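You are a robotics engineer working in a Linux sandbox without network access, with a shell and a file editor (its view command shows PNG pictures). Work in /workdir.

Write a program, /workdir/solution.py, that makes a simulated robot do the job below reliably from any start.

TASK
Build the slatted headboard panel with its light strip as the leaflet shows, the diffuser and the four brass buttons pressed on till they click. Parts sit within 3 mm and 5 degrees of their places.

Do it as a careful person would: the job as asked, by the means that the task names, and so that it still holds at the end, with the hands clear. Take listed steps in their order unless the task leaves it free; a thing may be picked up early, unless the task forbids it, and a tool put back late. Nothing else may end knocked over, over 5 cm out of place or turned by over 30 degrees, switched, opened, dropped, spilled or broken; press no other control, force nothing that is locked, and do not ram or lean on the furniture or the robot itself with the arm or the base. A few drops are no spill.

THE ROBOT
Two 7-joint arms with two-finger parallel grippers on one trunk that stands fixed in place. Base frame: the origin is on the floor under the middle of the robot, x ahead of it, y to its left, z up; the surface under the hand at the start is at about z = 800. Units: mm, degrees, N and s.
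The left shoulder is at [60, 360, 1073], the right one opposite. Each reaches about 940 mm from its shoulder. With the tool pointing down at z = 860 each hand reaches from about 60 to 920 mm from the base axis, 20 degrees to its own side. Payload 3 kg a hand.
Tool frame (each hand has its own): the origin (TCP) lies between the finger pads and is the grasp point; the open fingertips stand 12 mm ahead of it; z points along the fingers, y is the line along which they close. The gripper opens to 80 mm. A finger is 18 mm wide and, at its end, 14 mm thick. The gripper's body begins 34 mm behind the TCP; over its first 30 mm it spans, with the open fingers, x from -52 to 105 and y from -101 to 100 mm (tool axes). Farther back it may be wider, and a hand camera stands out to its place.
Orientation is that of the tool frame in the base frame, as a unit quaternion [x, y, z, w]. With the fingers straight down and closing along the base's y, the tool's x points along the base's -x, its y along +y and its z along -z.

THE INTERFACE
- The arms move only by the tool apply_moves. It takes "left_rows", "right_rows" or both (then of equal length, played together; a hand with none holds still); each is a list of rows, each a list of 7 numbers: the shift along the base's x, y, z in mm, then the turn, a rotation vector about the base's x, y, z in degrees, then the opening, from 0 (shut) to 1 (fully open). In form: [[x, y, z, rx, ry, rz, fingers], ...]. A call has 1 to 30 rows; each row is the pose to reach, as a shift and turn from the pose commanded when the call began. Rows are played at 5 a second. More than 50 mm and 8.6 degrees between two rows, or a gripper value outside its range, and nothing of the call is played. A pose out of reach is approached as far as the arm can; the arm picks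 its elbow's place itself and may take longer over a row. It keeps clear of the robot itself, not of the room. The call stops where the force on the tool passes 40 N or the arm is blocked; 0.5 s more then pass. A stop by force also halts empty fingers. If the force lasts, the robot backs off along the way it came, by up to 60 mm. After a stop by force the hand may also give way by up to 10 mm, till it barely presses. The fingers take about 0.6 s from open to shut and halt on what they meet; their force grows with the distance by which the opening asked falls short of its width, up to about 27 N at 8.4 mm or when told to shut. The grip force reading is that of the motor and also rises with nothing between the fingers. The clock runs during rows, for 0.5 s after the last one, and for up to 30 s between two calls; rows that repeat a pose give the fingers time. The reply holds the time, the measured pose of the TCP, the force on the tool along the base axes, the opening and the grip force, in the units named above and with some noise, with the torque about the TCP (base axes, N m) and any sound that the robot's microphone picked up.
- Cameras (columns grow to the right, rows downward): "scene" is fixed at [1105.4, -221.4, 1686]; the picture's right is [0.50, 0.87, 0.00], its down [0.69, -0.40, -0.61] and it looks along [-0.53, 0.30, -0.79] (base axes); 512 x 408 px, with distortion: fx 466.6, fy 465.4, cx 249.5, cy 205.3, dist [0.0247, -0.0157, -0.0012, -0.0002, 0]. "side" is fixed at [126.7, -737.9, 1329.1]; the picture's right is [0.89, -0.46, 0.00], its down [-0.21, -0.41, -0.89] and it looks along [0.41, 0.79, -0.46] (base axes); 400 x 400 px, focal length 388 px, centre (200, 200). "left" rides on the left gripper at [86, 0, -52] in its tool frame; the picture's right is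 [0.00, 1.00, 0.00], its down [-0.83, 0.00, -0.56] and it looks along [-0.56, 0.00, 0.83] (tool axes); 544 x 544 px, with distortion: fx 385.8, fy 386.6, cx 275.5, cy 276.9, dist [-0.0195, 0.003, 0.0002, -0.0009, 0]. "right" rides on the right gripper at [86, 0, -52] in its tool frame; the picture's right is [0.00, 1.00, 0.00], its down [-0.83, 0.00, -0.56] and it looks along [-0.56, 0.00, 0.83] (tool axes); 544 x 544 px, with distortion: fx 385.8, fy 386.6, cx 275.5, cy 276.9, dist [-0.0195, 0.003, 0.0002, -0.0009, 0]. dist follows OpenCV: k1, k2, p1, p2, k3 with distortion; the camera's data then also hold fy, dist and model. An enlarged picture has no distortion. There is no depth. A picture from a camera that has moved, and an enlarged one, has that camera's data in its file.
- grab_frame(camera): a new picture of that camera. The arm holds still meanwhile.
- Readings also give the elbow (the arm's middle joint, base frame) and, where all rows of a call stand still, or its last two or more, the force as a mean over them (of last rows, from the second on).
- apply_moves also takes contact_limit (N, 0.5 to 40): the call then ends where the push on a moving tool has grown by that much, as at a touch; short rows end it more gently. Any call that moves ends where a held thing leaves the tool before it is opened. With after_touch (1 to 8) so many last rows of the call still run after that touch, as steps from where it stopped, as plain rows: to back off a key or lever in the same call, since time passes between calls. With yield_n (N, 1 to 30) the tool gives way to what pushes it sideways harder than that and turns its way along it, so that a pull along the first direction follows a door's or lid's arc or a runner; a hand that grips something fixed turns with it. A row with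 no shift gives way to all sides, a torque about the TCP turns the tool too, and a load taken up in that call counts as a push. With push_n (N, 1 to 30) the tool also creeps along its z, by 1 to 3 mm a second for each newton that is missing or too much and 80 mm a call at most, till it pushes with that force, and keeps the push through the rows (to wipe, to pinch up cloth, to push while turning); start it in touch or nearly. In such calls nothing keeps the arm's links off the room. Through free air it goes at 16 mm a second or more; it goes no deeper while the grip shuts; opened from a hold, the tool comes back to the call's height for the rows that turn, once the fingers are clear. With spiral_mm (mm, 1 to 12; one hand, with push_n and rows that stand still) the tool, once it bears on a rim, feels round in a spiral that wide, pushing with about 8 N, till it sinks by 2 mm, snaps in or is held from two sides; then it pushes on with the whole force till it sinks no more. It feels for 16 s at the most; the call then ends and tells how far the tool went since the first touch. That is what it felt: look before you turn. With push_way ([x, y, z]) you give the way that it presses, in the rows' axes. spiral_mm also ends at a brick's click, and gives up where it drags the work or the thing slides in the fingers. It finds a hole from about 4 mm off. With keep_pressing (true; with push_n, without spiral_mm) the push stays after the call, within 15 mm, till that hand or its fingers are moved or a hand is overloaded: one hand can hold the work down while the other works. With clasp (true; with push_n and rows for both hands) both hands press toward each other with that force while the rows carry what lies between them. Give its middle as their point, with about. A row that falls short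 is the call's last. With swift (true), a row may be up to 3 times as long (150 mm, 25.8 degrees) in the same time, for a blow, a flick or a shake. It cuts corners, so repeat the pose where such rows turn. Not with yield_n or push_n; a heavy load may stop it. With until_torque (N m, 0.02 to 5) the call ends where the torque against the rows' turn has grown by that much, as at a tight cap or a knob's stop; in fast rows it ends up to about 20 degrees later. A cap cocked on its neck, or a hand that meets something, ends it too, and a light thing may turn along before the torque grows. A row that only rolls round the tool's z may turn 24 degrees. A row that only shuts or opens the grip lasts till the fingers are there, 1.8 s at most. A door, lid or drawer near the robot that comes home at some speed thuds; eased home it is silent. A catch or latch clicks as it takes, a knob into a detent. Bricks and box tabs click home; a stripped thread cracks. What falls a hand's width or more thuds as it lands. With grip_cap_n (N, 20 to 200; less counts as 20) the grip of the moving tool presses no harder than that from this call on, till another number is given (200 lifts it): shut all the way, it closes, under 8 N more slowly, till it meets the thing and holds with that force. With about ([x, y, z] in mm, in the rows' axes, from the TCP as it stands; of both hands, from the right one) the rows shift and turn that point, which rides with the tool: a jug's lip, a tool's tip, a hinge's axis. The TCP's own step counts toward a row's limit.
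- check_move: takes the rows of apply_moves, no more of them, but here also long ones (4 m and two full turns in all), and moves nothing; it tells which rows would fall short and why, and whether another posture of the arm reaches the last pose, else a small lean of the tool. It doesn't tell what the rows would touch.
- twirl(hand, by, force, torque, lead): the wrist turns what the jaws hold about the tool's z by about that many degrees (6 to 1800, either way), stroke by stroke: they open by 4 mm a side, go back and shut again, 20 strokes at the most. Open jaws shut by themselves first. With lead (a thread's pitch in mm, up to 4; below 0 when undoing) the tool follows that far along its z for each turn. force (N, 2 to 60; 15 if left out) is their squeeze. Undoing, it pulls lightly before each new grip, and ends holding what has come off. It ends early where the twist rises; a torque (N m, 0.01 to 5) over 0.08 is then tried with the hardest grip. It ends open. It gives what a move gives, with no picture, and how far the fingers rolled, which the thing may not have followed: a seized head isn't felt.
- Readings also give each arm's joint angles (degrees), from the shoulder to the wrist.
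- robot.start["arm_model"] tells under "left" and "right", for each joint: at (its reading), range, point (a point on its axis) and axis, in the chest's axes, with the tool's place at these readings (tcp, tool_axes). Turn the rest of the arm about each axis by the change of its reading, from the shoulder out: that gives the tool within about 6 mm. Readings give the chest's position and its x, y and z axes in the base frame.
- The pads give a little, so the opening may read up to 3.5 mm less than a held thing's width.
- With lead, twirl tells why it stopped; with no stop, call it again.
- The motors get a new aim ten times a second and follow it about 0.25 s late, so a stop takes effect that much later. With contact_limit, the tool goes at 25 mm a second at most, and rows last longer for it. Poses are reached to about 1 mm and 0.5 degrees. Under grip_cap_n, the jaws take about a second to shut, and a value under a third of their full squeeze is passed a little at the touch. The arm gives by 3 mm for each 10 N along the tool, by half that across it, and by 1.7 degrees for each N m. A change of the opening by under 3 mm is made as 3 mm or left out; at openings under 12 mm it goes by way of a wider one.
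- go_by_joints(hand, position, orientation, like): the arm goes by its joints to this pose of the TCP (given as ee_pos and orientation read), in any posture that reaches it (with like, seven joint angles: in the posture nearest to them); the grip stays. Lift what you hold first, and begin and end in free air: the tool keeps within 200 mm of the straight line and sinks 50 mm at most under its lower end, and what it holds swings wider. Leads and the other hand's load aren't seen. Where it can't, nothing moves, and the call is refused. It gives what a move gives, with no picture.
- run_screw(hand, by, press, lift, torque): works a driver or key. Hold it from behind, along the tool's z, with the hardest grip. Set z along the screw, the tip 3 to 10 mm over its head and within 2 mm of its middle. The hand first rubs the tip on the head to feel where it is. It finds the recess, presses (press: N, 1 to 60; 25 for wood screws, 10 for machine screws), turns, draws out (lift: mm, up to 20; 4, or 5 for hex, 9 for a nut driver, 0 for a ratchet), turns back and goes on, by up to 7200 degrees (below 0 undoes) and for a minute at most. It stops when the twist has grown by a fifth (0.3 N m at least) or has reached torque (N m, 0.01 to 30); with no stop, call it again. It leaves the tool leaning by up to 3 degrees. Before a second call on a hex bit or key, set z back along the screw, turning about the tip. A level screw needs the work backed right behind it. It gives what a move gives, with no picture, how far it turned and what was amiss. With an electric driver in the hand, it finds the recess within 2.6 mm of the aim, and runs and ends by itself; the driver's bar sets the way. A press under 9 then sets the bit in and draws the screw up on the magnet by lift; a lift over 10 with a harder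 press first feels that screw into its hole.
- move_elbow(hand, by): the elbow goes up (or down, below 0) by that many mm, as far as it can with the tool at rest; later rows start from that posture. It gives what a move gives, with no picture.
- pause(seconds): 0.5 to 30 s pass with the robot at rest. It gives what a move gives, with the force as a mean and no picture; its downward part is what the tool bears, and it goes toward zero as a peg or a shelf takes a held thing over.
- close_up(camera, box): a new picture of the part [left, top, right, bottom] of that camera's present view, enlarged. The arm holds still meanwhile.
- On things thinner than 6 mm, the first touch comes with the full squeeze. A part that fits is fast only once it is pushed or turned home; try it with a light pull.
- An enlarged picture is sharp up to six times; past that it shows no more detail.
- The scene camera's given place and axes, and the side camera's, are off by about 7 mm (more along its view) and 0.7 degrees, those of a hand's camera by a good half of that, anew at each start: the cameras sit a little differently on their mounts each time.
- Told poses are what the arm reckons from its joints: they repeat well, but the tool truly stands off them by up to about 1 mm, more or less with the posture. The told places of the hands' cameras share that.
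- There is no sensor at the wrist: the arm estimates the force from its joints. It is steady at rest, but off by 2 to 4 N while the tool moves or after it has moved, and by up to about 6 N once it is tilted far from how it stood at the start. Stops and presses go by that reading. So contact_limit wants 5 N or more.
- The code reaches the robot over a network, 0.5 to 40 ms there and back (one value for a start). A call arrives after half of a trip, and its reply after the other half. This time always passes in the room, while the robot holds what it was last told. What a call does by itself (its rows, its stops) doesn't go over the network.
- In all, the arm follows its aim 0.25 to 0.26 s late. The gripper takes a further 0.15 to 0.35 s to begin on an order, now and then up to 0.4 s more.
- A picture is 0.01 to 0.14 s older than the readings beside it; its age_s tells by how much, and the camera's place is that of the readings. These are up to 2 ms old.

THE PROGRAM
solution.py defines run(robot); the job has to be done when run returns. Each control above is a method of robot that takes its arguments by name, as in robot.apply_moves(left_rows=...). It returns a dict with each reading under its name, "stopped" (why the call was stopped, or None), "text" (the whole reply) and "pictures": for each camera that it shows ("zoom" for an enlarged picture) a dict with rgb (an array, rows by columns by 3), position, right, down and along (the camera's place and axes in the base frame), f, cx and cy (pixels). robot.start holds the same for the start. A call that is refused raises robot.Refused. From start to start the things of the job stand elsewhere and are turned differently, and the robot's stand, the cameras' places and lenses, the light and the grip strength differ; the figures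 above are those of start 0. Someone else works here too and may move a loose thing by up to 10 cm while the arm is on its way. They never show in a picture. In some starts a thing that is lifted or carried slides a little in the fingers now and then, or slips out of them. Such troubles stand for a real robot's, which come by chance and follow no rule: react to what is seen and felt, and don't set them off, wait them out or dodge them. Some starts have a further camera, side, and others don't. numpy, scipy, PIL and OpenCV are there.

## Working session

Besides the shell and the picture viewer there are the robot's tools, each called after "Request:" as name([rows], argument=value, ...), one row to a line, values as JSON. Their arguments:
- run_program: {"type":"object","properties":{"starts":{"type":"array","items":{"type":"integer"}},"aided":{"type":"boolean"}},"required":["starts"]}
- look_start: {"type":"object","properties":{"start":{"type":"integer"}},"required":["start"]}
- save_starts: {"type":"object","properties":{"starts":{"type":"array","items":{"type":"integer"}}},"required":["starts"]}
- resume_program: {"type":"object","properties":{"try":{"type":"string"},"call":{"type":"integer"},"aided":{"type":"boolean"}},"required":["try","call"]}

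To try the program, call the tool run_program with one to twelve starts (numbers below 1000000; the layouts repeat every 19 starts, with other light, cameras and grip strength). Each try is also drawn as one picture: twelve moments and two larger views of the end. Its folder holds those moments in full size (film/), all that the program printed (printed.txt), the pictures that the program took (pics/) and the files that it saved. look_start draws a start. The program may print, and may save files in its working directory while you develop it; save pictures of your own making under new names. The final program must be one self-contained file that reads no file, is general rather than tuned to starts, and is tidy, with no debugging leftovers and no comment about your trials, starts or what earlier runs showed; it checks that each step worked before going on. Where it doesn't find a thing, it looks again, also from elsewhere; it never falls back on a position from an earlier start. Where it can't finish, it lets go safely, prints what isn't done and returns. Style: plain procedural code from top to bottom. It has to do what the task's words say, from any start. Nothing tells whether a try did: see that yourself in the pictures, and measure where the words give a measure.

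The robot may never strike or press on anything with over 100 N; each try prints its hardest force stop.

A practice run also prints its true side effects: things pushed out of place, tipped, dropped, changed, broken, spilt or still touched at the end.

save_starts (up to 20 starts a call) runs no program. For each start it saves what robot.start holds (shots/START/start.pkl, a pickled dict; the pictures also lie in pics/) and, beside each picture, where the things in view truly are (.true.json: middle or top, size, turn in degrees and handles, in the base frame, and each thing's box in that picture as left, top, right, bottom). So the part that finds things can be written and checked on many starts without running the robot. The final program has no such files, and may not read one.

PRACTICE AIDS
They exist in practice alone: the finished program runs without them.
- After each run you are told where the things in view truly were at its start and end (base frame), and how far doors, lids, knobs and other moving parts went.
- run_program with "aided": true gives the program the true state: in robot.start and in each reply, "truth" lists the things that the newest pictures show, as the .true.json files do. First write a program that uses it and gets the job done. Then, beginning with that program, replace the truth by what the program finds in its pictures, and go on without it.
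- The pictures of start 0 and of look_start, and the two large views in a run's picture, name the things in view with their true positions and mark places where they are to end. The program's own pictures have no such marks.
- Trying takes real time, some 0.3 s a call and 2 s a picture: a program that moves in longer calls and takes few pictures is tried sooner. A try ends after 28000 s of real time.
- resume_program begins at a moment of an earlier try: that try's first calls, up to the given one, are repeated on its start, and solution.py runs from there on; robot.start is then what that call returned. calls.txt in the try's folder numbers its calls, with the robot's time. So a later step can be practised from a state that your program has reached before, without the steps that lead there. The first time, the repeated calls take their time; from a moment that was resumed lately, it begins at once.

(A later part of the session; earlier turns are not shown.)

```bash
cd /workdir; cat src/i_plan.py src/j_handle.py
```

```text
# ---------------------------------------------------------------- choosing a grasp
# For each kind: how deep the fingers reach down its sides, and how far from its middle toward the
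# camera they take it (so that the camera sees an end or a hole); the better choices come first.

GRASPS = {
    'batten': ((17, 13, 9), (18, -18)),
    'channel': ((12, 8), (8, 20, 0, 35, -20)),
    'strip': ((4.5,), (0, 15, 28, -12)),
    'diffuser': ((7,), (8, 18, 30, 0)),
    'oak slat': ((12, 7), (8, 20, 0, 35, 50, -20)),
    'walnut slat': ((12, 7), (8, 20, 0, 35, 50, -20)),
    'rail': ((12,), (40,)),
    'button': ((11, 8), (0,)),
}
HOVER = 45
DOME_GAP = 13
PITCHES = (0, 12, -12, 24, 36)
TIPPING_PITCHES = (48, 42, 36, -30, -25, -20)
SPARE_SPOTS = lattice((-165, -100, -30, 40), (0, -120, 120, -230, 230, -300, 300, -370, 370), (0, 90))


def is_upright(kind, pose):
    return tilt_of(pose) < (22 if kind == 'button' else 45)


def grasp_frame(part):
    """The part's frame with z upward and y across the jaws, and its size along those axes."""
    if part['kind'] == 'button':
        axis = part['pose'][:3, 2]
        yaw = heading(axis) * (abs(axis[2]) <= 0.92)
        return shift(*part['pose'][:3, 3]) @ turn(z=yaw), np.array([18, 18, 15 + 3 * length(axis[:2])])
    if part['kind'] == 'rail' and tilt_of(part['pose']) > 135:  # its lip is out of the fingers' way
        return part['pose'] @ shift(y=-5) @ turn(x=180), SHAPES['rail']['size'] - [0, 10, 0]
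    return stance(part['kind'], part['pose'])


def grasp_pose(frame, size, yaw, offset, depth, pitch):
    """With a pitch above 0 the camera's side of the hand is raised."""
    tip = 12 * np.cos(np.radians(pitch)) + 9 * abs(np.sin(np.radians(pitch)))
    return frame @ turn(z=yaw) @ shift(pitch / 12 - offset, 0, size[2] / 2 + tip - depth) @ turn(y=pitch) @ DOWN


def grasps(part, depths, offsets, pitches):
    """The grasps that are clear and in reach, the best first."""
    frame, size = grasp_frame(part)
    maps, found = obstacles([part]), []
    any_way_round = part['kind'] == 'button' and abs(part['pose'][2, 2]) > 0.92
    for yaw, offset, depth, pitch in lattice(range(0, 360, 10 if any_way_round else 180), offsets, depths, pitches):
        if part['kind'] == 'button' and depth < 7 + abs(pitch) / 12:  # the pads would meet only its dome
            continue
        tool = grasp_pose(frame, size, yaw, offset, depth, pitch)
        misses = sum(distance < 8 and angle < 25 for distance, angle in (apart(tool, miss) for miss in part['misses']))
        for hand in HANDS:
            margin = min(reach(hand, tool), reach(hand, shift(z=HOVER) @ tool))
            if margin < 10 or clearance(maps, hand, shift(z=HOVER) @ tool, 60) < 4:
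                continue
            rooms = [(min(clearance(maps, hand, tool, size[1] + play), 2), play) for play in (16, 9, 4)]
            room, play = max(rooms, key=lambda pair: pair[0] + pair[1] / 40)
            cost = (12 * (2 - room) + (16 - play) / 2 + 2 * offsets.index(offset) + 8 * depths.index(depth)
                    + abs(pitch) / 2 + max(0, 50 - margin) / 4 + 6 * (hand != STATE['hand']) + 10 * misses)
            if room > 0:
                found.append({'hand': hand, 'tool': tool, 'up': np.array([0, 0, 1]), 'width': size[1], 'play': play,
                              'hold': inverse(tool) @ part['pose'], 'cost': cost})
    return sorted(found, key=lambda grasp: grasp['cost'])


def equal_poses(kind, pose):
    """The poses in which a part looks the same."""
    yaws = {'rail': (0,), 'button': range(0, 360, 15)}.get(kind, (0, 180))
    return [pose @ turn(z=yaw) for yaw in yaws]


def best_goal(hand, hold, goals, width, maps):
    """Of these poses for a held part, the one that suits the arm best, and its cost; None where none will do."""
    best, best_cost, yaw_now = None, np.inf, lean_and_yaw(hand, STATE['aim'][hand])[1]
    for goal in goals:
        tool = goal @ inverse(hold)
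        margin = min(reach(hand, tool), reach(hand, shift(z=50) @ tool))
        _, yaw, middle = lean_and_yaw(hand, tool)
        cost = max(0, 50 - margin) / 4 + abs(yaw - middle) / 60 + abs(yaw - yaw_now) / 200
        if margin >= 10 and cost < best_cost and clearance(maps, hand, tool, width + 4) > -0.5:
            best, best_cost = goal, cost
    return best, best_cost


def seat_maps(part):
    """What is in the way at a part's seat. The fingers just fit between the slats, so these are left out."""
    return obstacles([part] + [other for other in STATE['parts'] if other['placed'] and other['kind'] not in ('batten', 'button')])


def plan_seating(part, seat):
    """The cheapest grasp with which one hand brings the part straight to its seat, or None."""
    kind, maps, best = part['kind'], seat_maps(part), None
    for grasp in grasps(part, *GRASPS[kind], PITCHES):
        if best and grasp['cost'] >= best['cost']:
            break
        cost = grasp['cost'] + best_goal(grasp['hand'], grasp['hold'], equal_poses(kind, seat), grasp['width'], maps)[1]
        if cost < (best['cost'] if best else np.inf):
            best = {**grasp, 'cost': cost}
    return best


def plan_pick(part, seat):
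    """The grasp for seating the part, else one for turning it over or for taking it to a better place. May be None."""
    kind, (_, size) = part['kind'], grasp_frame(part)
    offsets = tuple(dict.fromkeys(way * min(span, size[0] / 2 - 9) for span in (18, 54, 90, 126) for way in (1, -1)))
    if is_upright(kind, part['pose']):
        options = [plan_seating(part, seat)]
        if options[0] is None:
            depths = GRASPS[kind][0]
            options = grasps(part, depths, offsets, PITCHES + (-24,)) or grasps(part, depths[:1], offsets, (42, 48))
    elif kind == 'button':
        options = grasps(part, (size[2] - 2, size[2] - 5), offsets, TIPPING_PITCHES + (0,))
        options.sort(key=lambda grasp: grasp['cost'] + 3 * min(tilt_of(turn(y=pitch) @ DOWN @ grasp['hold']) for pitch in (-25, 48)))
    else:
        depths = (0.62 * size[2], 0.35 * size[2])
        options = (grasps(part, depths, (66 if size[0] == 160 else 54,), (0, 12))
                   or grasps(part, depths, offsets, PITCHES + (-24,)))
    return options[0] if options else None


def supposing(part, pose, plan, seat):
    """What this way of planning gives if the part lay in that pose."""
    kept, part['pose'] = part['pose'], pose
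    grasp = plan(part, seat)
    part['pose'] = kept
    return grasp


def find_blocker(part, seat):
    """A loose neighbour without which the part is much easier to take, and that can itself be taken; or None."""
    known, points = STATE['parts'], apply(part['pose'], skin(SHAPES[part['kind']]['boxes'], 20))
    grasp = plan_pick(part, seat)
    for other in loose_parts():
        gap = (abs(apply(inverse(other['pose']), points)) - SHAPES[other['kind']]['size'] / 2).max(1).min()
        if other is not part and gap < 100 and len(other['misses']) < 2:
            forget(other)
            freed = plan_pick(part, seat)
            STATE['parts'] = known
            if freed and (grasp is None or freed['cost'] < grasp['cost'] - 5) and plan_pick(other, seat):
                return other
    return None


def fingertip_poses(points, maps, gap=0):
    """The hands, with their poses, that can set their fingertips on one of these points."""
    tools = [shift(*point) @ turn(z=yaw) @ shift(z=12) @ DOWN for point in points for yaw in range(0, 360, 15)]
    return [(hand, tool) for hand in HANDS for tool in tools if reach(hand, tool) > 15 and clearance(maps, hand, tool, gap) > 0]


def slide_options(part, maps):
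    """Ways of shifting a part along the bench: the fingertips' poses, the direction, and whether it is drawn.

    A button goes with its dome between the fingers. A bar is pushed from behind, or else drawn by its top.
    """
    frame, size = grasp_frame(part)
    directions = [turn(z=yaw)[:3, 0] for yaw in range(0, 360, 15)]
    if part['kind'] == 'button':
        touches = fingertip_poses(apply(frame, [(0, 0, size[2] / 2 - 2)]), maps, DOME_GAP)
        return [([touch for touch in touches if abs(touch[1][:3, 1] @ way) > 0.95], way, True) for way in directions]
    options = []
    for way in np.array([(0, 1, 0), (0, -1, 0), (1, 0, 0), (-1, 0, 0)]):
        point = apply(frame, [0, 0, max(size[2] / 2 - 9, 3 - size[2] / 2)] - way * (size / 2 + 18))
        options.append((fingertip_poses([point], maps), frame[:3, :3] @ way * [1, 1, 0], False))
    touches = fingertip_poses(apply(frame, lattice((0, -0.25, 0.25), (0, -0.25, 0.25), [0.5]) * size), maps)
    return options + [(touches, way, True) for way in directions]


def plan_slide(part, seat):
    """Hand, pose, opening, way and manner for shifting the part to where it can be taken, or None."""
    (frame, size), maps, gap = grasp_frame(part), obstacles([part]), DOME_GAP * (part['kind'] == 'button')
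    sole = apply(frame, lattice(np.linspace(-1, 1, 21), (-1, 1), (-1,)) * (size / 2 - [4, 4, 0]))
    floor, best, best_cost = np.minimum(maps[0][cells(sole)], sole[:, 2]), None, np.inf
    for (touches, direction, drawn), distance in product(slide_options(part, maps), (25, 50)):
        way, steps = distance * direction, np.linspace(8, distance, 8)[:, None] * direction
        if best_cost < 20 + 25 * drawn or any(abs(maps[0][cells(sole + step)] - floor).max() > 2.5 for step in steps):
            continue
        touch = next(((hand, tool) for hand, tool in touches if reach(hand, shift(*way) @ tool) > 15
                      and all(clearance(maps, hand, shift(*step) @ tool, gap) > 0 for step in steps)), None)
        grasp = touch and supposing(part, shift(*way) @ part['pose'], plan_pick, seat)
        if grasp and grasp['cost'] + 25 * drawn < best_cost:
            best, best_cost = (*touch, gap, way, drawn), grasp['cost'] + 25 * drawn
    return best


def spare_places(part, seat):
    """Level poses on free patches of the board: first those from where the part can be seated, the nearest first."""
    heights, size, second_best = obstacles([part])[1], SHAPES[part['kind']]['size'], []
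    around = lattice(np.arange(-size[0] / 2 - 14, size[0] / 2 + 15, 4), np.arange(-size[1] / 2 - 18, size[1] / 2 + 19, 4), [0])
    sole = lattice([-0.45, 0.45], [-1, 1], [0]) * size
    distances = length(SPARE_SPOTS[:, :2] - seat[:2, 3]) + 0.5 * length(SPARE_SPOTS[:, :2] - part['pose'][:2, 3])
    for x, y, yaw in SPARE_SPOTS[np.argsort(distances)]:
        place = shift(x, y, BOARD_LEVEL + size[2] / 2) @ turn(z=yaw)
        if heights[cells(apply(place, around))].max() < BOARD_LEVEL + 1 and off_board(apply(place, sole)).max() < -8:
            for pose in (place, place @ turn(z=180))[:1 + (part['kind'] == 'rail')]:
                plan = supposing(part, pose, plan_seating, seat)
                if plan and plan['cost'] < 25:
                    yield pose
                else:
                    second_best.append(pose)
    yield from second_best


def resting_goals(part, place):
    """Groups of poses in which the held part could be set down at this place, the better groups first.

    A bar keeps the side up that is up in the hand. A button is tipped as far toward standing as the hand can.
    """
    kind, in_hand = part['kind'], DOWN @ part['hold']
    if kind != 'button':
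        frame, size = stance(kind, in_hand)
        level = shift(*place[:2, 3], BOARD_LEVEL + size[2] / 2) @ turn(z=heading(place[:, 0]))
        return [[pose @ inverse(frame) @ in_hand for pose in equal_poses(kind, level)]]
    attitudes = sorted((turn(y=pitch) @ shift(*-in_hand[:3, 3]) @ in_hand for pitch in TIPPING_PITCHES + PITCHES), key=tilt_of)
    return [[shift(*place[:2, 3], BOARD_LEVEL + 12) @ turn(z=yaw) @ attitude for yaw in range(0, 360, 30)] for attitude in attitudes[:3]]


# ---------------------------------------------------------------- picking and setting down

def hold_spread(part, hold, slide, nod, slack):
    """A spread for a part in the jaws, in its own axes: it can slide and nod between the pads, and little else."""
    across = abs(hold[1, :3])
    spread = np.r_[slide * (1 - across) + slack * across, nod * across + slack * (1 - across)]
    return spread * (1, 1, 1, 1, 1, part['kind'] != 'button')


def is_held(hand, part):
    return 'width' in part and part['width'] - 4 < reading(hand, 'finger_gap') < part['width'] + 2.5


def back_off(hand, distance=40, way=(0, 0, 1)):
    move(hand, [shift(*np.multiply(way, distance)) @ STATE['aim'][hand]])


def let_go(hand, part, play, way=(0, 0, 1)):
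    set_fingers(hand, part.pop('width') + play)
    back_off(hand, 40, way)


def take(part, grasp):
    """Checks from close by that the part is still where it was, and grips it. Returns whether that worked."""
    hand, up = grasp['hand'], grasp['up']
    pose, values = refit([snap(hand)], part, up)
    dbg('pick', part['kind'], hand, 'cost', grasp['cost'], 'play', grasp['play'], 'hold', grasp['hold'][:3, 3], 'pitch', tilt_of(DOWN @ grasp['hold']), 'fix', (inverse(part['pose']) @ pose)[:3, 3], apart(pose, part['pose'])[1], 'support', values.mean(), len(values))  #DBG
    if share(values) < 0.5:
        return False
    part['pose'], tool = pose, pose @ inverse(grasp['hold'])
    set_fingers(hand, grasp['width'] + grasp['play'])
    move(hand, [shift(*HOVER * up) @ tool])
    if move(hand, [tool], 5, contact_limit=10) or apart(tool_pose(hand), tool)[0] < 2:
        hold = inverse(tool_pose(hand)) @ pose
        hold[1, 3] = grasp['hold'][1, 3]
        dbg('  miss', (inverse(tool) @ tool_pose(hand))[:3, 3])  #DBG
        set_fingers(hand, 0)
        dbg('  gap', reading(hand, 'finger_gap'))  #DBG
        if is_held(hand, grasp):
            part.update(hold=hold, width=grasp['width'])
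            return True
        set_fingers(hand, grasp['width'] + grasp['play'])
    dbg('  TAKE FAILED', (inverse(tool) @ tool_pose(hand))[:3, 3])  #DBG
    back_off(hand, HOVER, up)
    return False


def pick(part, grasp):
    """Lifts a part off the bench. Returns whether it is in the hand."""
    hand = grasp['hand']
    take_turn(hand)
    STATE['opening'][hand] = 60
    if not (travel(hand, shift(z=HOVER) @ grasp['tool']) and take(part, grasp)):
        part['misses'].append(grasp['tool'])
        return False
    move(hand, [shift(z=12) @ STATE['aim'][hand], shift(z=HOVER) @ STATE['aim'][hand]], 12)
    return still_held(hand, part)


def still_held(hand, part):
    """Keeps track of a carried part. One that has slipped out is looked for under the hand."""
    part['pose'] = tool_pose(hand) @ part['hold']
    if is_held(hand, part):
        return True
    dbg('LOST', part['kind'], part['pose'][:3, 3], reading(hand, 'finger_gap'))  #DBG
    let_go(hand, part, 20)
    forget(part)
    look_for(part['kind'], part['pose'][:3, 3])
    return False


def measure_hold(hand, part):
    """Looks how the part sits in the fingers. Returns the view, or None where it can't be made out."""
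    kind, view = part['kind'], snap(hand)
    views, part['pose'] = edge_views(kind, [view]), view['tool'] @ part['hold']
    ends_seen = (~support(views, kind, part['pose'])[1]).sum() > 5
    pose, best = None, 0.5
    for slide, nod in ((1.2, 1), (3, 2)) if kind == 'button' else ((1.2, 1), (5, 5), (9, 10), (20, 2)):
        trial = search_pose(views, kind, part['pose'], hold_spread(part, part['hold'], slide, nod, 0.3))
        trial = fit_pose(views, kind, trial, hold_spread(part, part['hold'], 1.2, 1, 0.4))
        merit = clarity(views, kind, trial) if ends_seen else share(support(views, kind, trial)[0])
        if merit > best:
            pose, best = trial, merit + (0.1 if kind == 'button' else 0.05)
        if best > 0.8:
            break
    dbg_hover(view, part, pose)  #DBG
    if pose is None:
        dbg('  HOLD NOT SEEN', merit)  #DBG
        return None
    if kind == 'button':  # one view tells little about the distance of so small a thing
        sight = (pose - view['eye'])[:3, 3]
        pose = shift(*0.85 * sight * (sight @ (part['pose'] - pose)[:3, 3]) / (sight @ sight)) @ pose
    dbg('  hold change', (inverse(part['pose']) @ pose)[:3, 3], turn_vector(inverse(part['pose']) @ pose), 'merit', best - 0.05, slide)  #DBG
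    part['pose'], part['hold'] = pose, inverse(view['tool']) @ pose
    return view


def carry(hand, part, goal):
    """Brings the held part to this pose in free air. Returns whether it is there."""
    arrived = travel(hand, goal @ inverse(part['hold']), part)
    return still_held(hand, part) and arrived


def height_over(hand, part, goal):
    part['pose'] = tool_pose(hand) @ part['hold']
    return part['pose'][2, 3] - goal[2, 3]


def lower(hand, part, goal, force):
    """Lowers the held part till it bears. Returns how high above the goal it stays."""
    move(hand, [shift(z=-1.5) @ goal @ inverse(part['hold'])], 2.5, contact_limit=force)
    dbg('  lowered', (tool_pose(hand) @ part['hold'] - goal)[:3, 3], reading(hand, 'force'), bool(STATE['reply']['stopped']))  #DBG
    return height_over(hand, part, goal)


def set_down(hand, part, goal):
    """Sets the held part down on the board. Returns whether it got there."""
    if not carry(hand, part, shift(z=35) @ goal):
        return False
    if part['kind'] != 'button':
        measure_hold(hand, part)
    lower(hand, part, goal, 8)
    if not still_held(hand, part):
        return False
    let_go(hand, part, 12)
    return True


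def put_aside(hand, part, seat):
    """Sets the held part down on a free patch of the board, or else right under the hand."""
    maps = obstacles([part])
    for place in islice(spare_places(part, seat), 12):
        goals = (best_goal(hand, part['hold'], group, part['width'] + 8, maps)[0] for group in resting_goals(part, place))
        goal = next((goal for goal in goals if goal is not None), None)
        if goal is not None: dbg('aside', part['kind'], goal[:3, 3], tilt_of(goal))  #DBG
        if goal is not None and (set_down(hand, part, goal) or not is_held(hand, part)):
            return
    dbg('NO SPARE PLACE')  #DBG
    move(hand, [shift(z=TABLE_LEVEL - part['pose'][2, 3]) @ STATE['aim'][hand]], 4, contact_limit=7)
    part['pose'] = tool_pose(hand) @ part['hold']
    let_go(hand, part, 12)


def touch_down(hand, tool, gap=0):
    """Brings the fingertips down to just over this pose. Returns whether they got near it."""
    take_turn(hand)
    STATE['opening'][hand] = gap
    if not travel(hand, shift(z=30) @ tool):
        return False
    set_fingers(hand, gap)
    move(hand, [shift(z=8) @ tool], 5, contact_limit=9)
    return True


def slide(part, hand, tool, gap, way, drawn):
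    """Shifts a part along the bench: drawn with a push on its top, or pushed from behind."""
    if not touch_down(hand, tool, gap):
        return
    if move(hand, [shift(z=-4 * drawn) @ tool], 1.5, contact_limit=6) or drawn:
        start = shift(z=-drawn * (1.5 if gap else 3.5)) @ STATE['aim'][hand]
        dbg('SLIDE', part['kind'], way, drawn, 'touch', tool_pose(hand)[2, 3] - tool[2, 3], reading(hand, 'force'))  #DBG
        move(hand, [start, shift(*1.15 * way) @ start], 3, contact_limit=22 if drawn else 10)
        dbg('  slid', (tool_pose(hand) - tool)[:3, 3], reading(hand, 'force'))  #DBG
        part.update(pose=shift(*(tool_pose(hand) - tool)[:2, 3]) @ part['pose'], misses=[])
    back_off(hand, 30)


def move_aside(part, seat):
    """Takes a part that is in the way to a free patch of the board."""
    grasp = plan_pick(part, seat)
    if grasp and pick(part, grasp):
        put_aside(grasp['hand'], part, seat)


def make_room(part, seat):
    """For a part that the fingers can't get round: takes a neighbour away, or slides it into the open."""
    blocker = find_blocker(part, seat)
    plan = not blocker and plan_slide(part, seat)
    dbg('MAKE ROOM', part['kind'], blocker and blocker['kind'], plan and plan[3])  #DBG
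    part['misses'].append(part['pose'])
    if plan:
        slide(part, *plan)
    blocker = blocker and inspect(blocker)
    if blocker:
        move_aside(blocker, seat)


def hand_over(giver, part):
    """Passes a bar to the other hand, which takes it a quarter turn further round. Returns whether that worked."""
    taker, kind, in_hand = other_hand(giver), part['kind'], DOWN @ part['hold']
    meeting = shift(*apply(STATE['frame'][giver], [440, 0, 0])[:2], 140)
    sides = {hand: meeting @ turn(x=-45 * SIDE[hand]) for hand in HANDS}
    roll, size = inverse(stance(kind, in_hand)[0]) @ in_hand, stance(kind, in_hand)[1][[0, 2, 1]]
    up = sides[taker][:3, 2]
    goal = max((sides[giver] @ turn(z=yaw) @ roll for yaw in (0, 180)), key=lambda pose: (pose[:3, 2] - 0.1 * pose[:3, 1]) @ up)
    if not carry(giver, part, goal) or measure_hold(giver, part) is None:
        return False
    given = apply(inverse(meeting), STATE['aim'][giver][:3, 3])[0]
    tool = grasp_pose(sides[taker], size, 180 * (given < 0), 108 - abs(given), min(12, 0.45 * size[2]), 0)
    tool = part['pose'] @ inverse(goal) @ tool
    grasp = {'hand': taker, 'up': up, 'width': size[1], 'play': 18, 'hold': inverse(tool) @ part['pose'], 'cost': 0}
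    STATE['opening'][taker], given_part = 60, dict(part)
    passed = travel(taker, shift(*200 * up) @ tool) and move(taker, [shift(*HOVER * up) @ tool], 25) and take(part, grasp)
    if passed:
        let_go(giver, given_part, 18, sides[giver][:3, 2])
    keeper, idle = (taker, giver) if passed else (giver, taker)
    back_off(idle, 160, sides[idle][:3, 2])
    take_turn(keeper)
    return still_held(keeper, part) and passed
```

```bash
cd /workdir; cat src/k_seat.py src/z_run.py dbg.py x_drop.py ed.py off.py steps.py
```

```text
# ---------------------------------------------------------------- seating the parts
# For each kind: how far above its seat it first meets what takes it, and how far above its seat it may be let go.

ENTRY = {'batten': 14, 'channel': 15, 'strip': 5.5, 'diffuser': 6, 'oak slat': 15, 'walnut slat': 15, 'rail': 48, 'button': 10}
RELEASE = {**{kind: 2.6 for kind in ENTRY}, 'button': 4.75}
RAIL_STOP = 11  # the slats stop the fingers this high; from there a rail slides down its dowels
CLICKING = ('diffuser', 'button')


def find_assembly(views, part):
    """Where the panel, with all that is seated on it, lies in these views."""
    SHAPES['assembly'] = assembly_shape([other for other in STATE['parts'] if other['placed'] and other is not part])
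    pose = fit_pose(views, 'assembly', np.eye(4), (2, 2, 0.5, 0.1, 0.1, 0.2), [part])
    dbg('  assembly', (pose @ part['pose'] - part['pose'])[:3, 3], heading(pose[:, 0]), share(support(views, 'assembly', pose, [part])[0]))  #DBG
    return pose if share(support(views, 'assembly', pose, [part])[0]) > 0.4 else np.eye(4)


def hover(hand, part, pose):
    """Brings the held part down to this pose as exactly as the arm can. Returns whether the way was free."""
    tool = pose @ inverse(part['hold'])
    move(hand, [shift(z=height_over(hand, part, pose)) @ tool])
    if not move(hand, [shift(z=1.5) @ tool], 5, contact_limit=9):
        return False
    for rise in (0, 1.5, 0):
        move(hand, [shift(z=rise) @ tool], 15)
        miss = (tool_pose(hand) @ part['hold'] - pose)[:2, 3]
        if length(miss) < 0.4:
            break
    dbg('  hover miss', miss)  #DBG
    return True


def feel_in(hand, part, goal, radius):
    """Feels round for the seat with a light push, then eases back to its middle."""
    play(hand, [STATE['aim'][hand]] * 2, push_n=8, spiral_mm=radius, push_way=[0, 0, -1])
    STATE['aim'][hand] = tool_pose(hand)
    dbg('  FELT', (tool_pose(hand) @ part['hold'] - goal)[:3, 3], reading(hand, 'force'), [l[-30:] for l in dbg_text() if 'since' in l])  #DBG
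    miss = goal - STATE['aim'][hand] @ part['hold']
    move(hand, [shift(*miss[:2, 3]) @ STATE['aim'][hand]], 1, contact_limit=15)


def seat_part(hand, part, seat):
    """Puts the held part into its seat and lets go. Returns whether it was let go there."""
    kind = part['kind']
    for radius in (2, 3, 4):
        view = carry(hand, part, shift(z=ENTRY[kind] + 22) @ seat) and measure_hold(hand, part)
        if not view:
            return False
        found = np.eye(4) if kind == 'button' else find_assembly([view], part)
        aim = shift(*(found @ seat - seat)[:2, 3]) @ seat @ turn(z=heading(found[:, 0]))
        aim = dbg_offset(aim, kind, radius - 2)  #DBG
        goal = shift(z=RAIL_STOP * (kind == 'rail')) @ aim
        if hover(hand, part, shift(z=ENTRY[kind] + 2.5) @ aim) and lower(hand, part, goal, 12) > RELEASE[kind]:
            if is_held(hand, part) and height_over(hand, part, aim) < ENTRY[kind] + 3:
                feel_in(hand, part, goal, radius)
        if not still_held(hand, part):
            return False
        if height_over(hand, part, goal) < RELEASE[kind]:
            let_go(hand, part, 3.5)
            part['pose'] = seat
            return True
        dbg('  NOT IN', height_over(hand, part, goal))  #DBG
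        move(hand, [shift(z=ENTRY[kind] + 22 - height_over(hand, part, aim)) @ STATE['aim'][hand]], 10)
    return False


def press(point, limits):
    """Presses on the point with shut fingers, harder each time, till a click is heard."""
    clicks, options = STATE['clicks'], fingertip_poses([point + [0, 0, 15]], obstacles())
    if not options:
        return
    hand, tool = min(options, key=lambda pair: 200 * (pair[0] != STATE['hand']) + apart(pair[1], STATE['aim'][pair[0]])[1])
    tool = shift(z=-15) @ tool
    if touch_down(hand, tool):
        for limit in limits:
            if STATE['clicks'] == clicks:
                move(hand, [shift(z=-14) @ tool], 2, contact_limit=limit)
                dbg('  press', limit, tool_pose(hand)[2, 3] - 12 - point[2], reading(hand, 'force'))  #DBG
        back_off(hand)


def off_seat(kind, pose, seat):
    """How far the corners of a part in this pose lie from where they belong: sideways, and in all."""
    if kind == 'button':
        corners, seats = np.array([(0, 0, -7.5), (0, 0, 7.5)]), [seat]
    else:
        corners, seats = lattice(*[(-0.5, 0.5)] * 3) * SHAPES[kind]['size'], equal_poses(kind, seat)
    misses = [apply(pose, corners) - apply(each, corners) for each in seats]
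    return min((length(miss[:, :2]).max(), length(miss).max()) for miss in misses)


def check_seated(part, seat):
    """Looks at a part that is about in its seat. Returns whether it sits there."""
    kind = part['kind']
    distance = max(0.9 * SHAPES[kind]['size'][0] + 60, 150)
    views = look(looking_hand(seat[:3, 3]), seat[:3, 3], [(distance, -40, 28), (distance, 40, 28)])
    assembly, others = find_assembly(views, part), neighbours(part)
    dbg_check(views, part, seat)  #DBG
    views, part['clarity'] = edge_views(kind, views), 0.0
    for start, nod in ((seat, 0.6), (shift(z=4) @ seat, 3)):
        pose = fit_pose(views, kind, assembly @ start, (1.5, 1, 1.5 + nod, 1, nod, 0.5 * (kind != 'button')), others)
        merit = share(support(views, kind, pose, others)[0])
        if merit > part['clarity'] + 0.05:
            part['pose'], part['clarity'] = inverse(assembly) @ pose, merit
    dbg('  seated', kind, (part['pose'] - seat)[:3, 3], turn_vector(part['pose'] @ inverse(seat)), part['clarity'], off_seat(kind, part['pose'], seat)[1])  #DBG
    return part['clarity'] > 0.55 and off_seat(kind, part['pose'], seat)[1] < 3.3


def press_home(part, seat, clicks):
    """Presses on a part that has yet to click, or doesn't sit right. Returns whether it is home."""
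    kind = part['kind']
    top = apply(seat, [0, -5 * (kind == 'rail'), SHAPES[kind]['size'][2] / 2])
    for limits in ((16, 26), (26, 34)) if kind in CLICKING else ((), (12,)):
        if limits and STATE['clicks'] == clicks:
            press(top, limits)
        if kind in CLICKING and STATE['clicks'] > clicks:
            return True
        if check_seated(part, seat) and kind not in CLICKING:
            return True
        if part['clarity'] < 0.55 or off_seat(kind, part['pose'], seat)[0] > 3.5:
            break
    return False


def suits_seat(part):
    """Whether the part is held from above, near its middle, and not too deep for its seat."""
    kind, tool = part['kind'], inverse(part['hold'])
    depth = SHAPES[kind]['size'][2] / 2 - apply(tool, [(-9, 0, 12), (9, 0, 12)])[:, 2].min()
    return (tilt_of(DOWN @ part['hold']) < 38 and abs(tool[2, 1]) < 0.1 and abs(tool[0, 3]) < 60
            and depth < GRASPS[kind][0][0] + 1.8)


def bring(part, seat):
    """Takes a part to its seat, or else nearer to being seated. Returns whether it was let go in the seat."""
    kind, grasp = part['kind'], plan_pick(part, seat)
    if grasp is None or len(part['misses']) % 4 == 3:
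        make_room(part, seat)
        return False
    if not pick(part, grasp):
        return False
    for _ in range(2 * (kind != 'button' and length(part['hold'][:2, 3]) > 40)):
        if is_upright(kind, DOWN @ part['hold']) or not hand_over(STATE['hand'], part):
            break
    hand = STATE['hand']
    if is_held(hand, part) and suits_seat(part):
        goal = best_goal(hand, part['hold'], equal_poses(kind, seat), part['width'], seat_maps(part))[0]
        if goal is not None and seat_part(hand, part, goal):
            return True
        if goal is not None and is_held(hand, part):
            put_aside(hand, part, seat)
            scan((0, 0), 360)
    if is_held(hand, part):
        put_aside(hand, part, seat)
    return False


def clear_panel(kind, seat):
    """Takes stray parts of other kinds off the panel."""
    for stray in loose_parts():
        if stray['kind'] != kind and over_panel(stray['pose'][:3, 3]):
            part = inspect(stray)
            if part and over_panel(part['pose'][:3, 3]):
                move_aside(part, seat)


def install(kind, seat):
    """Finds a part of this kind and puts it into the seat. Returns whether it sits there."""
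    clicks, pressed = STATE['clicks'], False
    for _ in range(16):
        clear_panel(kind, seat)
        part = locate(kind, seat)
        if part is None:
            return False
        fell_in = not pressed and is_upright(kind, part['pose']) and off_seat(kind, part['pose'], seat)[0] < 3
        pressed = fell_in or bring(part, seat)
        if pressed and press_home(part, seat, clicks):
            part.update(pose=seat, placed=True)
            return True
    return False


# ---------------------------------------------------------------- the job, in the leaflet's order

STEPS = ([('batten', shift(x, 0, 10) @ turn(z=90)) for x in (45, -45)]
         + [('channel', shift(z=14.2)), ('strip', shift(z=23.8)), ('diffuser', shift(z=28.3))]
         + [('oak slat', shift(0, notch * NOTCH_PITCH, 18.7)) for notch in (-3, -1, 1, 3)]
         + [('walnut slat', shift(0, notch * NOTCH_PITCH, 18.7)) for notch in (-2, 2)]
         + [('rail', shift(88 * way, 0, 19) @ turn(z=90 * way)) for way in (1, -1)]
         + [('button', shift(x, y, 45.5)) for x, y in TALL_DOWELS])
COVERED = ('channel', 'strip')


def begin(robot):
    STATE.update({'robot': robot, 'reply': robot.start, 'hand': 'left', 'clicks': 0, 'tint': {},
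                  'fixed': [], 'screens': [], 'parts': [], 'clutter': np.full(MAP_CELLS, TABLE_LEVEL, np.float32),
                  'frame': {hand: np.eye(4) for hand in HANDS}, 'mount': {hand: np.eye(4) for hand in HANDS},
                  'opening': {hand: 80 for hand in HANDS}})
    STATE['aim'] = {hand: tool_pose(hand) for hand in HANDS}


def unseen_parts():
    """A last look over the work. Returns the kinds of the seated parts that it doesn't show in their seats."""
    views = look(STATE['hand'], (0, 0, 30), [(330, -40, 22), (330, 40, 22)])
    unseen = []
    for part in STATE['parts']:
        values = refit(views, part)[1] if part['placed'] and part['kind'] not in COVERED else ()
        dbg('  last look', part['kind'], len(values), share(np.array(values)))  #DBG
        if len(values) > 25 and values.mean() < 0.3:
            unseen.append(part['kind'])
    return unseen


def clear_hands():
    """Sets down what a hand still holds, and takes both hands out of the way."""
    for hand in (STATE['hand'], other_hand(STATE['hand'])):
        with suppress(STATE['robot'].Refused):
            STATE['aim'][hand] = tool_pose(hand)
            for part in loose_parts():
                if hand == STATE['hand'] and is_held(hand, part):
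                    put_aside(hand, part, np.eye(4))
            park(hand)


def run(robot):
    begin(robot)
    left_to_do, unseen = list(STEPS), []
    first = dbg_resume(); del left_to_do[:first or 0]  #DBG
    try:
        if survey():
            while left_to_do:
                if dbg_checkpoint(len(STEPS) - len(left_to_do)): return  #DBG
                if not install(*left_to_do[0]):
                    break
                del left_to_do[0]
            unseen = unseen_parts()
    except robot.Refused as refusal:
        print('The robot refused a move:', refusal)
    clear_hands()
    dbg_checkpoint(len(STEPS) - len(left_to_do), True)  #DBG
    if left_to_do or unseen:
        print('Not done:', ', '.join(unseen + [kind for kind, _ in left_to_do]))


# ---- development aids
import pickle, base64, zlib, time
np.set_printoptions(precision=2, suppress=True, linewidth=220)
CALLS = [0]
def dbg(*a):
    line = ' '.join(['[%d]' % CALLS[0]] + [str(round(float(x), 2) if isinstance(x, (float, np.floating)) else x) for x in a])
    open('log.txt', 'a').write(line + '\n')
def dbg_text():
    return [l for l in STATE['reply']['text'].split('\n') if not l.startswith(('left_', 'right_', 'chest', 'time_s')) and 'joints allow' not in l]
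def dbg_reply(hand, options):
    extra = [l for l in STATE['reply']['text'].split('\n') if 'heard' in l.lower()]
    if extra: dbg('  SOUND', extra)
    if STATE['reply']['stopped']: open('stops.txt', 'a').write('%d %s %s\n' % (CALLS[0], options, STATE['reply']['stopped']))
    open('joints.txt', 'a').write('%d %s %s %s\n' % (CALLS[0], hand, ' '.join('%.0f' % a for a in reading(hand, 'joint angles')), ' '.join('%.0f' % a for a in tool_pose(hand)[:3, 3])))
def dbg_part(tag, p):
    dbg(tag, p['kind'], p['pose'][:3, 3].round(1), 'yaw %.1f tilt %.1f clarity %.2f' % (heading(p['pose'][:, 0]), tilt_of(p['pose']), p['clarity']))
def dbg_parts(tag):
    now = ['%s(%d,%d,%d|%.2f)' % (p['kind'][:3], *p['pose'][:3, 3], p['clarity']) for p in STATE['parts'] if not p['placed']]
    dbg(tag, len(now), ' '.join(n for n in now if n not in STATE.get('listed', ()))); STATE['listed'] = now
def dbg_offset(aim, kind, attempt):
    o = OPT.get('offset', {}).get(kind)
    return aim @ shift(o[0], o[1]) @ turn(z=o[2]) if o and attempt == 0 else aim
def dbg_save(tag, **k):
    open('%s_%04d.pkl' % (tag, CALLS[0]), 'wb').write(pickle.dumps({'parts': STATE['parts'], **k}))
def dbg_hover(view, part, pose):
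    dbg_save('hover', part=part, pose=pose, views=[view['call']])
def dbg_check(views, part, seat):
    dbg_save('check', part=part, seat=seat, views=[v['call'] for v in views])
_snap = snap
def snap(hand):
    view = _snap(hand)
    view['call'] = CALLS[0]
    rgb = STATE['reply']['pictures'][hand]['rgb']
    open('view_%04d.pkl' % CALLS[0], 'wb').write(pickle.dumps({**{k: v for k, v in view.items() if k != 'image'}, 'sum': int(rgb[::7, ::7].sum()), 'tint': STATE['tint']}))
    return view
_survey = survey
def survey():
    return 'state' in OPT or _survey()
class Counting:
    def __init__(s, r): s.r = r; s.start = r.start; s.Refused = r.Refused
    def __getattr__(s, n):
        f = getattr(s.r, n)
        def g(**k):
            CALLS[0] += 1
            return f(**k)
        return g
def dbg_checkpoint(index, end=False):
    d = {k: v for k, v in STATE.items() if k not in ('robot', 'dbg')}
    d['reply'] = {k: v for k, v in d['reply'].items() if k not in ('pictures', 'truth')}
    open('state_%02d.z' % (99 if end else index), 'wb').write(zlib.compress(pickle.dumps((CALLS[0], index, d))))
    STATE['step'] = index
    dbg('==== step', index, STEPS[index][0] if index < len(STEPS) else 'end', 'cpu %.0f' % time.process_time())
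    return index >= OPT.get('stop', 99)
def dbg_resume():
    STATE['robot'] = Counting(STATE['robot'])
    if 'state' not in OPT: return None
    CALLS[0], index, d = pickle.loads(zlib.decompress(base64.b64decode(OPT['state'])))
    STATE.update(d)
    return index

_carry = carry
def carry(hand, part, goal):
    rng = STATE.setdefault('rng', np.random.default_rng(int(abs(STATE['robot'].start['left_ee_pos'][0]) * 100) + OPT.get('seed', 0)))
    if part.get('drops', 0) < 1 and STATE.get('drop_step') != STATE['step'] and rng.random() < OPT['drop']:
        STATE['drop_step'] = STATE['step']
        ways = route(hand, goal @ inverse(part['hold']), part)
        if ways:
            poses = between(hand, STATE['aim'][hand], ways)
            n = int(rng.integers(0, len(poses) + 1))
            n = len(poses) if rng.random() < 0.25 else n
            for first in range(0, max(n - 2, 0), 30):
                play(hand, poses[first:min(first + 30, n - 2)])
            if is_held(hand, part):
                STATE['opening'][hand] = part['width'] + 6
                play(hand, (poses[max(n - 2, 0):n + 1] + [poses[min(n, len(poses) - 1)]] * 2))
                STATE['aim'][hand] = tool_pose(hand)
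                dbg('DROP', part['kind'], (tool_pose(hand) @ part['hold'])[:3, 3].round(), n, len(poses))
                move(hand, [shift(z=25) @ STATE['aim'][hand]])
                set_fingers(hand, 0)
            return still_held(hand, part) and _carry(hand, part, goal)
    return _carry(hand, part, goal)
def sub(f,a,b,n=1):
    s=open('/workdir/src/'+f).read(); assert s.count(a)>=1,(f,a); open('/workdir/src/'+f,'w').write(s.replace(a,b) if n==0 else s.replace(a,b,n))
def func(f,name,new):
    """replace a top-level function"""
    import re
    s=open('/workdir/src/'+f).read(); i=s.index('def '+name+'('); m=re.search(r'\n\n\n(?=\S)|\n*\Z',s[i:]); j=i+m.start()
    open('/workdir/src/'+f,'w').write(s[:i]+new.strip('\n')+s[j:])
import glob,time
import tools
from tools import *
for f in sorted(glob.glob('/workdir/src/[a-z]_*.py')): exec(compile(open(f).read(),f,'exec'))
np.set_printoptions(precision=2,suppress=True,linewidth=200)
CAMT=shift(86,0,-52); CAMT[:3,:3]=np.array([[0,1,0],[-0.8268,0,-0.5625],[-0.5625,0,0.8268]]).T
def mk(h,p,g):
    v=make_view(h,p,None,g); v['tool']=v['told']@inverse(CAMT); v['rgb']=p['rgb']; return v
def draw(v,things,scale=1.0,others=()):
    im=cv2.resize(v['rgb'],None,fx=scale,fy=scale,interpolation=cv2.INTER_CUBIC)
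    for t in things:
        E=visible_edges(v,t['kind'],t['pose'],others)
        for a in project(v,apply(t['pose'],E[:,:3])): cv2.circle(im,(int((a[0]+.5)*scale),int((a[1]+.5)*scale)),0 if scale<1.4 else 1,(0,255,0),-1)
    return im
KIND={'notched batten':'batten','oak capping rail':'rail','walnut slat':'walnut slat','oak slat':'oak slat','aluminium light channel':'channel','light strip':'strip','opal diffuser':'diffuser','brass cover button':'button'}
import os
CAL=pickle.load(open('/workdir/v/cal.pkl','rb')) if os.path.exists('/workdir/v/cal.pkl') else None
def setup(l):
    S=tools.survey(l); STATE['mount'],P=CAL[l]; STATE['frame']={h:inverse(P[h]) for h in HANDS}
    STATE['tint']={h:board_colour(views(S,'cal',h)) for h in HANDS}; STATE['parts']=[]; STATE['fixed']=[make_thing(k,np.eye(4)) for k in('panel','jig')]
    return S
def views(S,tag,h=None): return [mk(hh,p,g) for t,hh,p,g in S['log'] if t==tag and h in(None,hh)]
def compare(S,th):
    c=[(length(np.array(t['centre'])-S['C']-th['pose'][:3,3]),i) for i,t in enumerate(S['T']) if KIND[t['name']]==th['kind']]
    d,i=min(c); t=S['T'][i]
    return i,d,th['pose'][:3,3]-(np.array(t['centre'])-S['C']),tilt_of(th['pose']),t['tilt']
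import zlib
def dbg(*a): print(*a)
def dbg_part(*a): pass
def dbg_parts(*a): pass
def dbg_save(*a,**k): pass
def dbg_check(*a): pass
def dbg_hover(*a): pass
def restore(run,step):
    f=glob.glob(f'/workdir/runs/{run}*/state_{int(step):02d}.z')[0]
    c,i,d=pickle.loads(zlib.decompress(open(f,'rb').read())); STATE.clear(); STATE.update(d); return c
def rview(run,n,gap=80):
    f=glob.glob(f'/workdir/runs/{run}*/pics/{n:03d}_*.png')[0]
    return mk(f[:-4].split('_')[-1],pic(f),gap)
def rnums(run): return [int(f.split('/')[-1].split('_')[0]) for f in pics(run)]
def callpics(run):
    d=glob.glob(f'/workdir/runs/{run}*')[0]
    calls=[l.split() for l in open(d+'/calls.txt') if 'grab_frame' in l]
    return {int(c[0]):f for c,f in zip(calls,pics(run))}
def cview(run,call,gap=80):
    f=callpics(run)[call]; v=mk(f[:-4].split('_')[-1],pic(f),gap); v['call']=call; return v
def ray(v,px):
    d=np.array([*((np.array(px)-v['centre'])/v['focal']),1]); return v['eye'][:3,3],v['eye'][:3,:3]@d
_SUMS={}
def sview(run,c):
    d=glob.glob(f'/workdir/runs/{run}*')[0]
    if run not in _SUMS:
        f=d+'/sums.pkl'
        if not os.path.exists(f): pickle.dump({int(rd(p)[::7,::7].sum()):p for p in pics(run) if p.endswith(('left.png','right.png'))},open(f,'wb'))
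        _SUMS[run]=pickle.load(open(f,'rb'))
    v=pickle.load(open(d+'/view_%04d.pkl'%c,'rb')); v['rgb']=rd(_SUMS[run][v['sum']]); v['image']=cv2.GaussianBlur(v['rgb'].astype(np.float32),(0,0),0.7); return v
def vnums(run): return sorted(int(f[-8:-4]) for f in glob.glob(f'/workdir/runs/{run}*/view_*.pkl'))
import sys,re,glob
run,a=sys.argv[1],int(sys.argv[2]); n=int(sys.argv[3]) if len(sys.argv)>3 else 60; skip=int(sys.argv[4]) if len(sys.argv)>4 else 0
L=open(glob.glob(f'/workdir/runs/{run}*/log.txt')[0]).read().split('\n'); i=[k for k,l in enumerate(L) if f'==== step {a} ' in l][0]
out=[re.sub(r'\s+',' ',l)[:170] for l in L[i:] if not re.search(r'hover miss|  miss |UNWIND|last look|  assembly|  gap ',l)]
print('\n'.join(out[skip:skip+n])); print(len(out))
```

```bash
cd /workdir; for s in 124 127 129; do echo "== $s"; grep -n "==== step" runs/021_start$s/log.txt | tail -2; done; python steps.py 021_start124 $(grep "==== step" runs/021_start124/log.txt | tail -1 | awk '{print $4}') 40
```

```text
== 124
146:[374] ==== step 9 walnut slat cpu 158
207:[484] ==== step 9 walnut slat cpu 265
== 127
22:[73] ==== step 1 batten cpu 105
185:[410] ==== step 1 batten cpu 878
== 129
135:[330] ==== step 10 walnut slat cpu 163
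277:[769] ==== step 10 walnut slat cpu 792
[374] ==== step 9 walnut slat cpu 158
[378] inspect walnut slat [ 45.8 274.9 2.3] yaw 90.0 tilt 1.5 clarity 0.91
[380] pick walnut slat left cost 1.53 play 16 hold [-8. 0. 13.5] pitch 0.0 fix [ 0.17 0.02 -0.39] 0.18 support 0.89 75
[387] DROP walnut slat [ 0. -72. 56.] 13 14
[389] LOST walnut slat [ 0.12 -71.28 80.66] 0.0
[395] scan 7 
[399] scan 7 
[403] scan 8 wal(11,-84,35|0.46)
[407] GONE walnut slat [ 11.08 -84.56 35.99]
[411] scan 7 
[415] scan 7 
[419] scan 8 wal(10,-73,30|0.75)
[423] inspect walnut slat [ 10.8 -73.8 30. ] yaw 5.6 tilt 126.8 clarity 0.70
[423] MAKE ROOM walnut slat None None
[427] inspect walnut slat [ 10.6 -73.9 30.2] yaw 5.5 tilt 126.8 clarity 0.66
[427] MAKE ROOM walnut slat None None
[431] inspect walnut slat [ 10.6 -74. 30.1] yaw 5.5 tilt 126.7 clarity 0.64
[431] MAKE ROOM walnut slat None None
[435] inspect walnut slat [ 10.6 -74. 30.4] yaw 5.5 tilt 126.7 clarity 0.69
[435] MAKE ROOM walnut slat None None
[439] inspect walnut slat [ 10.7 -74. 30.4] yaw 5.6 tilt 126.6 clarity 0.66
[439] MAKE ROOM walnut slat None None
[443] inspect walnut slat [ 10.7 -74.1 30.6] yaw 5.5 tilt 126.7 clarity 0.72
[443] MAKE ROOM walnut slat None None
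[447] inspect walnut slat [ 10.7 -73.9 30. ] yaw 5.5 tilt 126.9 clarity 0.70
[447] MAKE ROOM walnut slat None None
[451] inspect walnut slat [ 10.6 -74.1 30.4] yaw 5.5 tilt 126.8 clarity 0.64
[451] MAKE ROOM walnut slat None None
[455] inspect walnut slat [ 10.6 -74. 30.6] yaw 5.6 tilt 126.7 clarity 0.72
[455] MAKE ROOM walnut slat None None
[459] inspect walnut slat [ 10.9 -74. 30.2] yaw 5.5 tilt 126.8 clarity 0.69
[459] MAKE ROOM walnut slat None None
[463] inspect walnut slat [ 10.7 -73.8 30.7] yaw 5.5 tilt 126.7 clarity 0.67
[463] MAKE ROOM walnut slat None None
[467] inspect walnut slat [ 10.7 -74. 30.6] yaw 5.5 tilt 126.7 clarity 0.69
[467] MAKE ROOM walnut slat None None
[471] inspect walnut slat [ 10.7 -74. 30.2] yaw 5.5 tilt 126.8 clarity 0.67
[471] MAKE ROOM walnut slat None None
[475] inspect walnut slat [ 10.8 -74. 29.9] yaw 5.6 tilt 126.9 clarity 0.66
[475] MAKE ROOM walnut slat None None
44
```

```bash
cd /workdir; cat runs/021_start*/stops.txt | awk '{ $1=""; print }' | sed -E 's/[0-9]+(\.[0-9]+)?/N/g' | sort | uniq -c | sort -rn | head -20; grep -H "^[0-9]* {}" runs/021_start*/stops.txt | cut -c1-220
```

```text
     50  {'contact_limit': N} stopped in row N (left hand): the force on the tool changed by as much as was asked; the commanded pose now lies on the row's line, as far along as the tool got
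     38  {'contact_limit': N} stopped in row N (right hand): the force on the tool changed by as much as was asked; the commanded pose now lies on the row's line, as far along as the tool got
      5  {} stopped in row N (left hand): the held thing left the tool; the commanded pose is now the measured one
      4  {'push_n': N, 'spiral_mm': N, 'push_way': [N, N, -N]} stopped in row N (left hand): it sank and bears again, or is held from two sides; the commanded pose is now the measured one
      3  {} stopped in row N (right hand): the held thing left the tool; the commanded pose is now the measured one
      2  {'push_n': N, 'spiral_mm': N, 'push_way': [N, N, -N]} stopped in row N (right hand): it sank and bears again, or is held from two sides; the commanded pose is now the measured one
      1  {} stopped in row N (right hand): the force on the tool passed its limit at N N (the readings are from after the stop); the commanded pose is now the measured one
      1  {'contact_limit': N} stopped in row N (right hand): the force on the tool passed its limit at N N (the readings are from after the stop); the commanded pose is now the measured one
runs/021_start121/stops.txt:347 {} stopped in row 5 (left hand): the held thing left the tool; the commanded pose is now the measured one
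runs/021_start121/stops.txt:365 {} stopped in row 5 (left hand): the held thing left the tool; the commanded pose is now the measured one
runs/021_start122/stops.txt:630 {} stopped in row 15 (right hand): the held thing left the tool; the commanded pose is now the measured one
runs/021_start122/stops.txt:649 {} stopped in row 4 (right hand): the held thing left the tool; the commanded pose is now the measured one
runs/021_start126/stops.txt:477 {} stopped in row 10 (right hand): the held thing left the tool; the commanded pose is now the measured one
runs/021_start130/stops.txt:109 {} stopped in row 8 (left hand): the held thing left the tool; the commanded pose is now the measured one
runs/021_start132/stops.txt:206 {} stopped in row 5 (left hand): the held thing left the tool; the commanded pose is now the measured one
runs/021_start132/stops.txt:429 {} stopped in row 5 (left hand): the held thing left the tool; the commanded pose is now the measured one
runs/021_start132/stops.txt:468 {} stopped in row 1 (right hand): the force on the tool passed its limit at 40 N (the readings are from after the stop); the commanded pose is now the measured one
```

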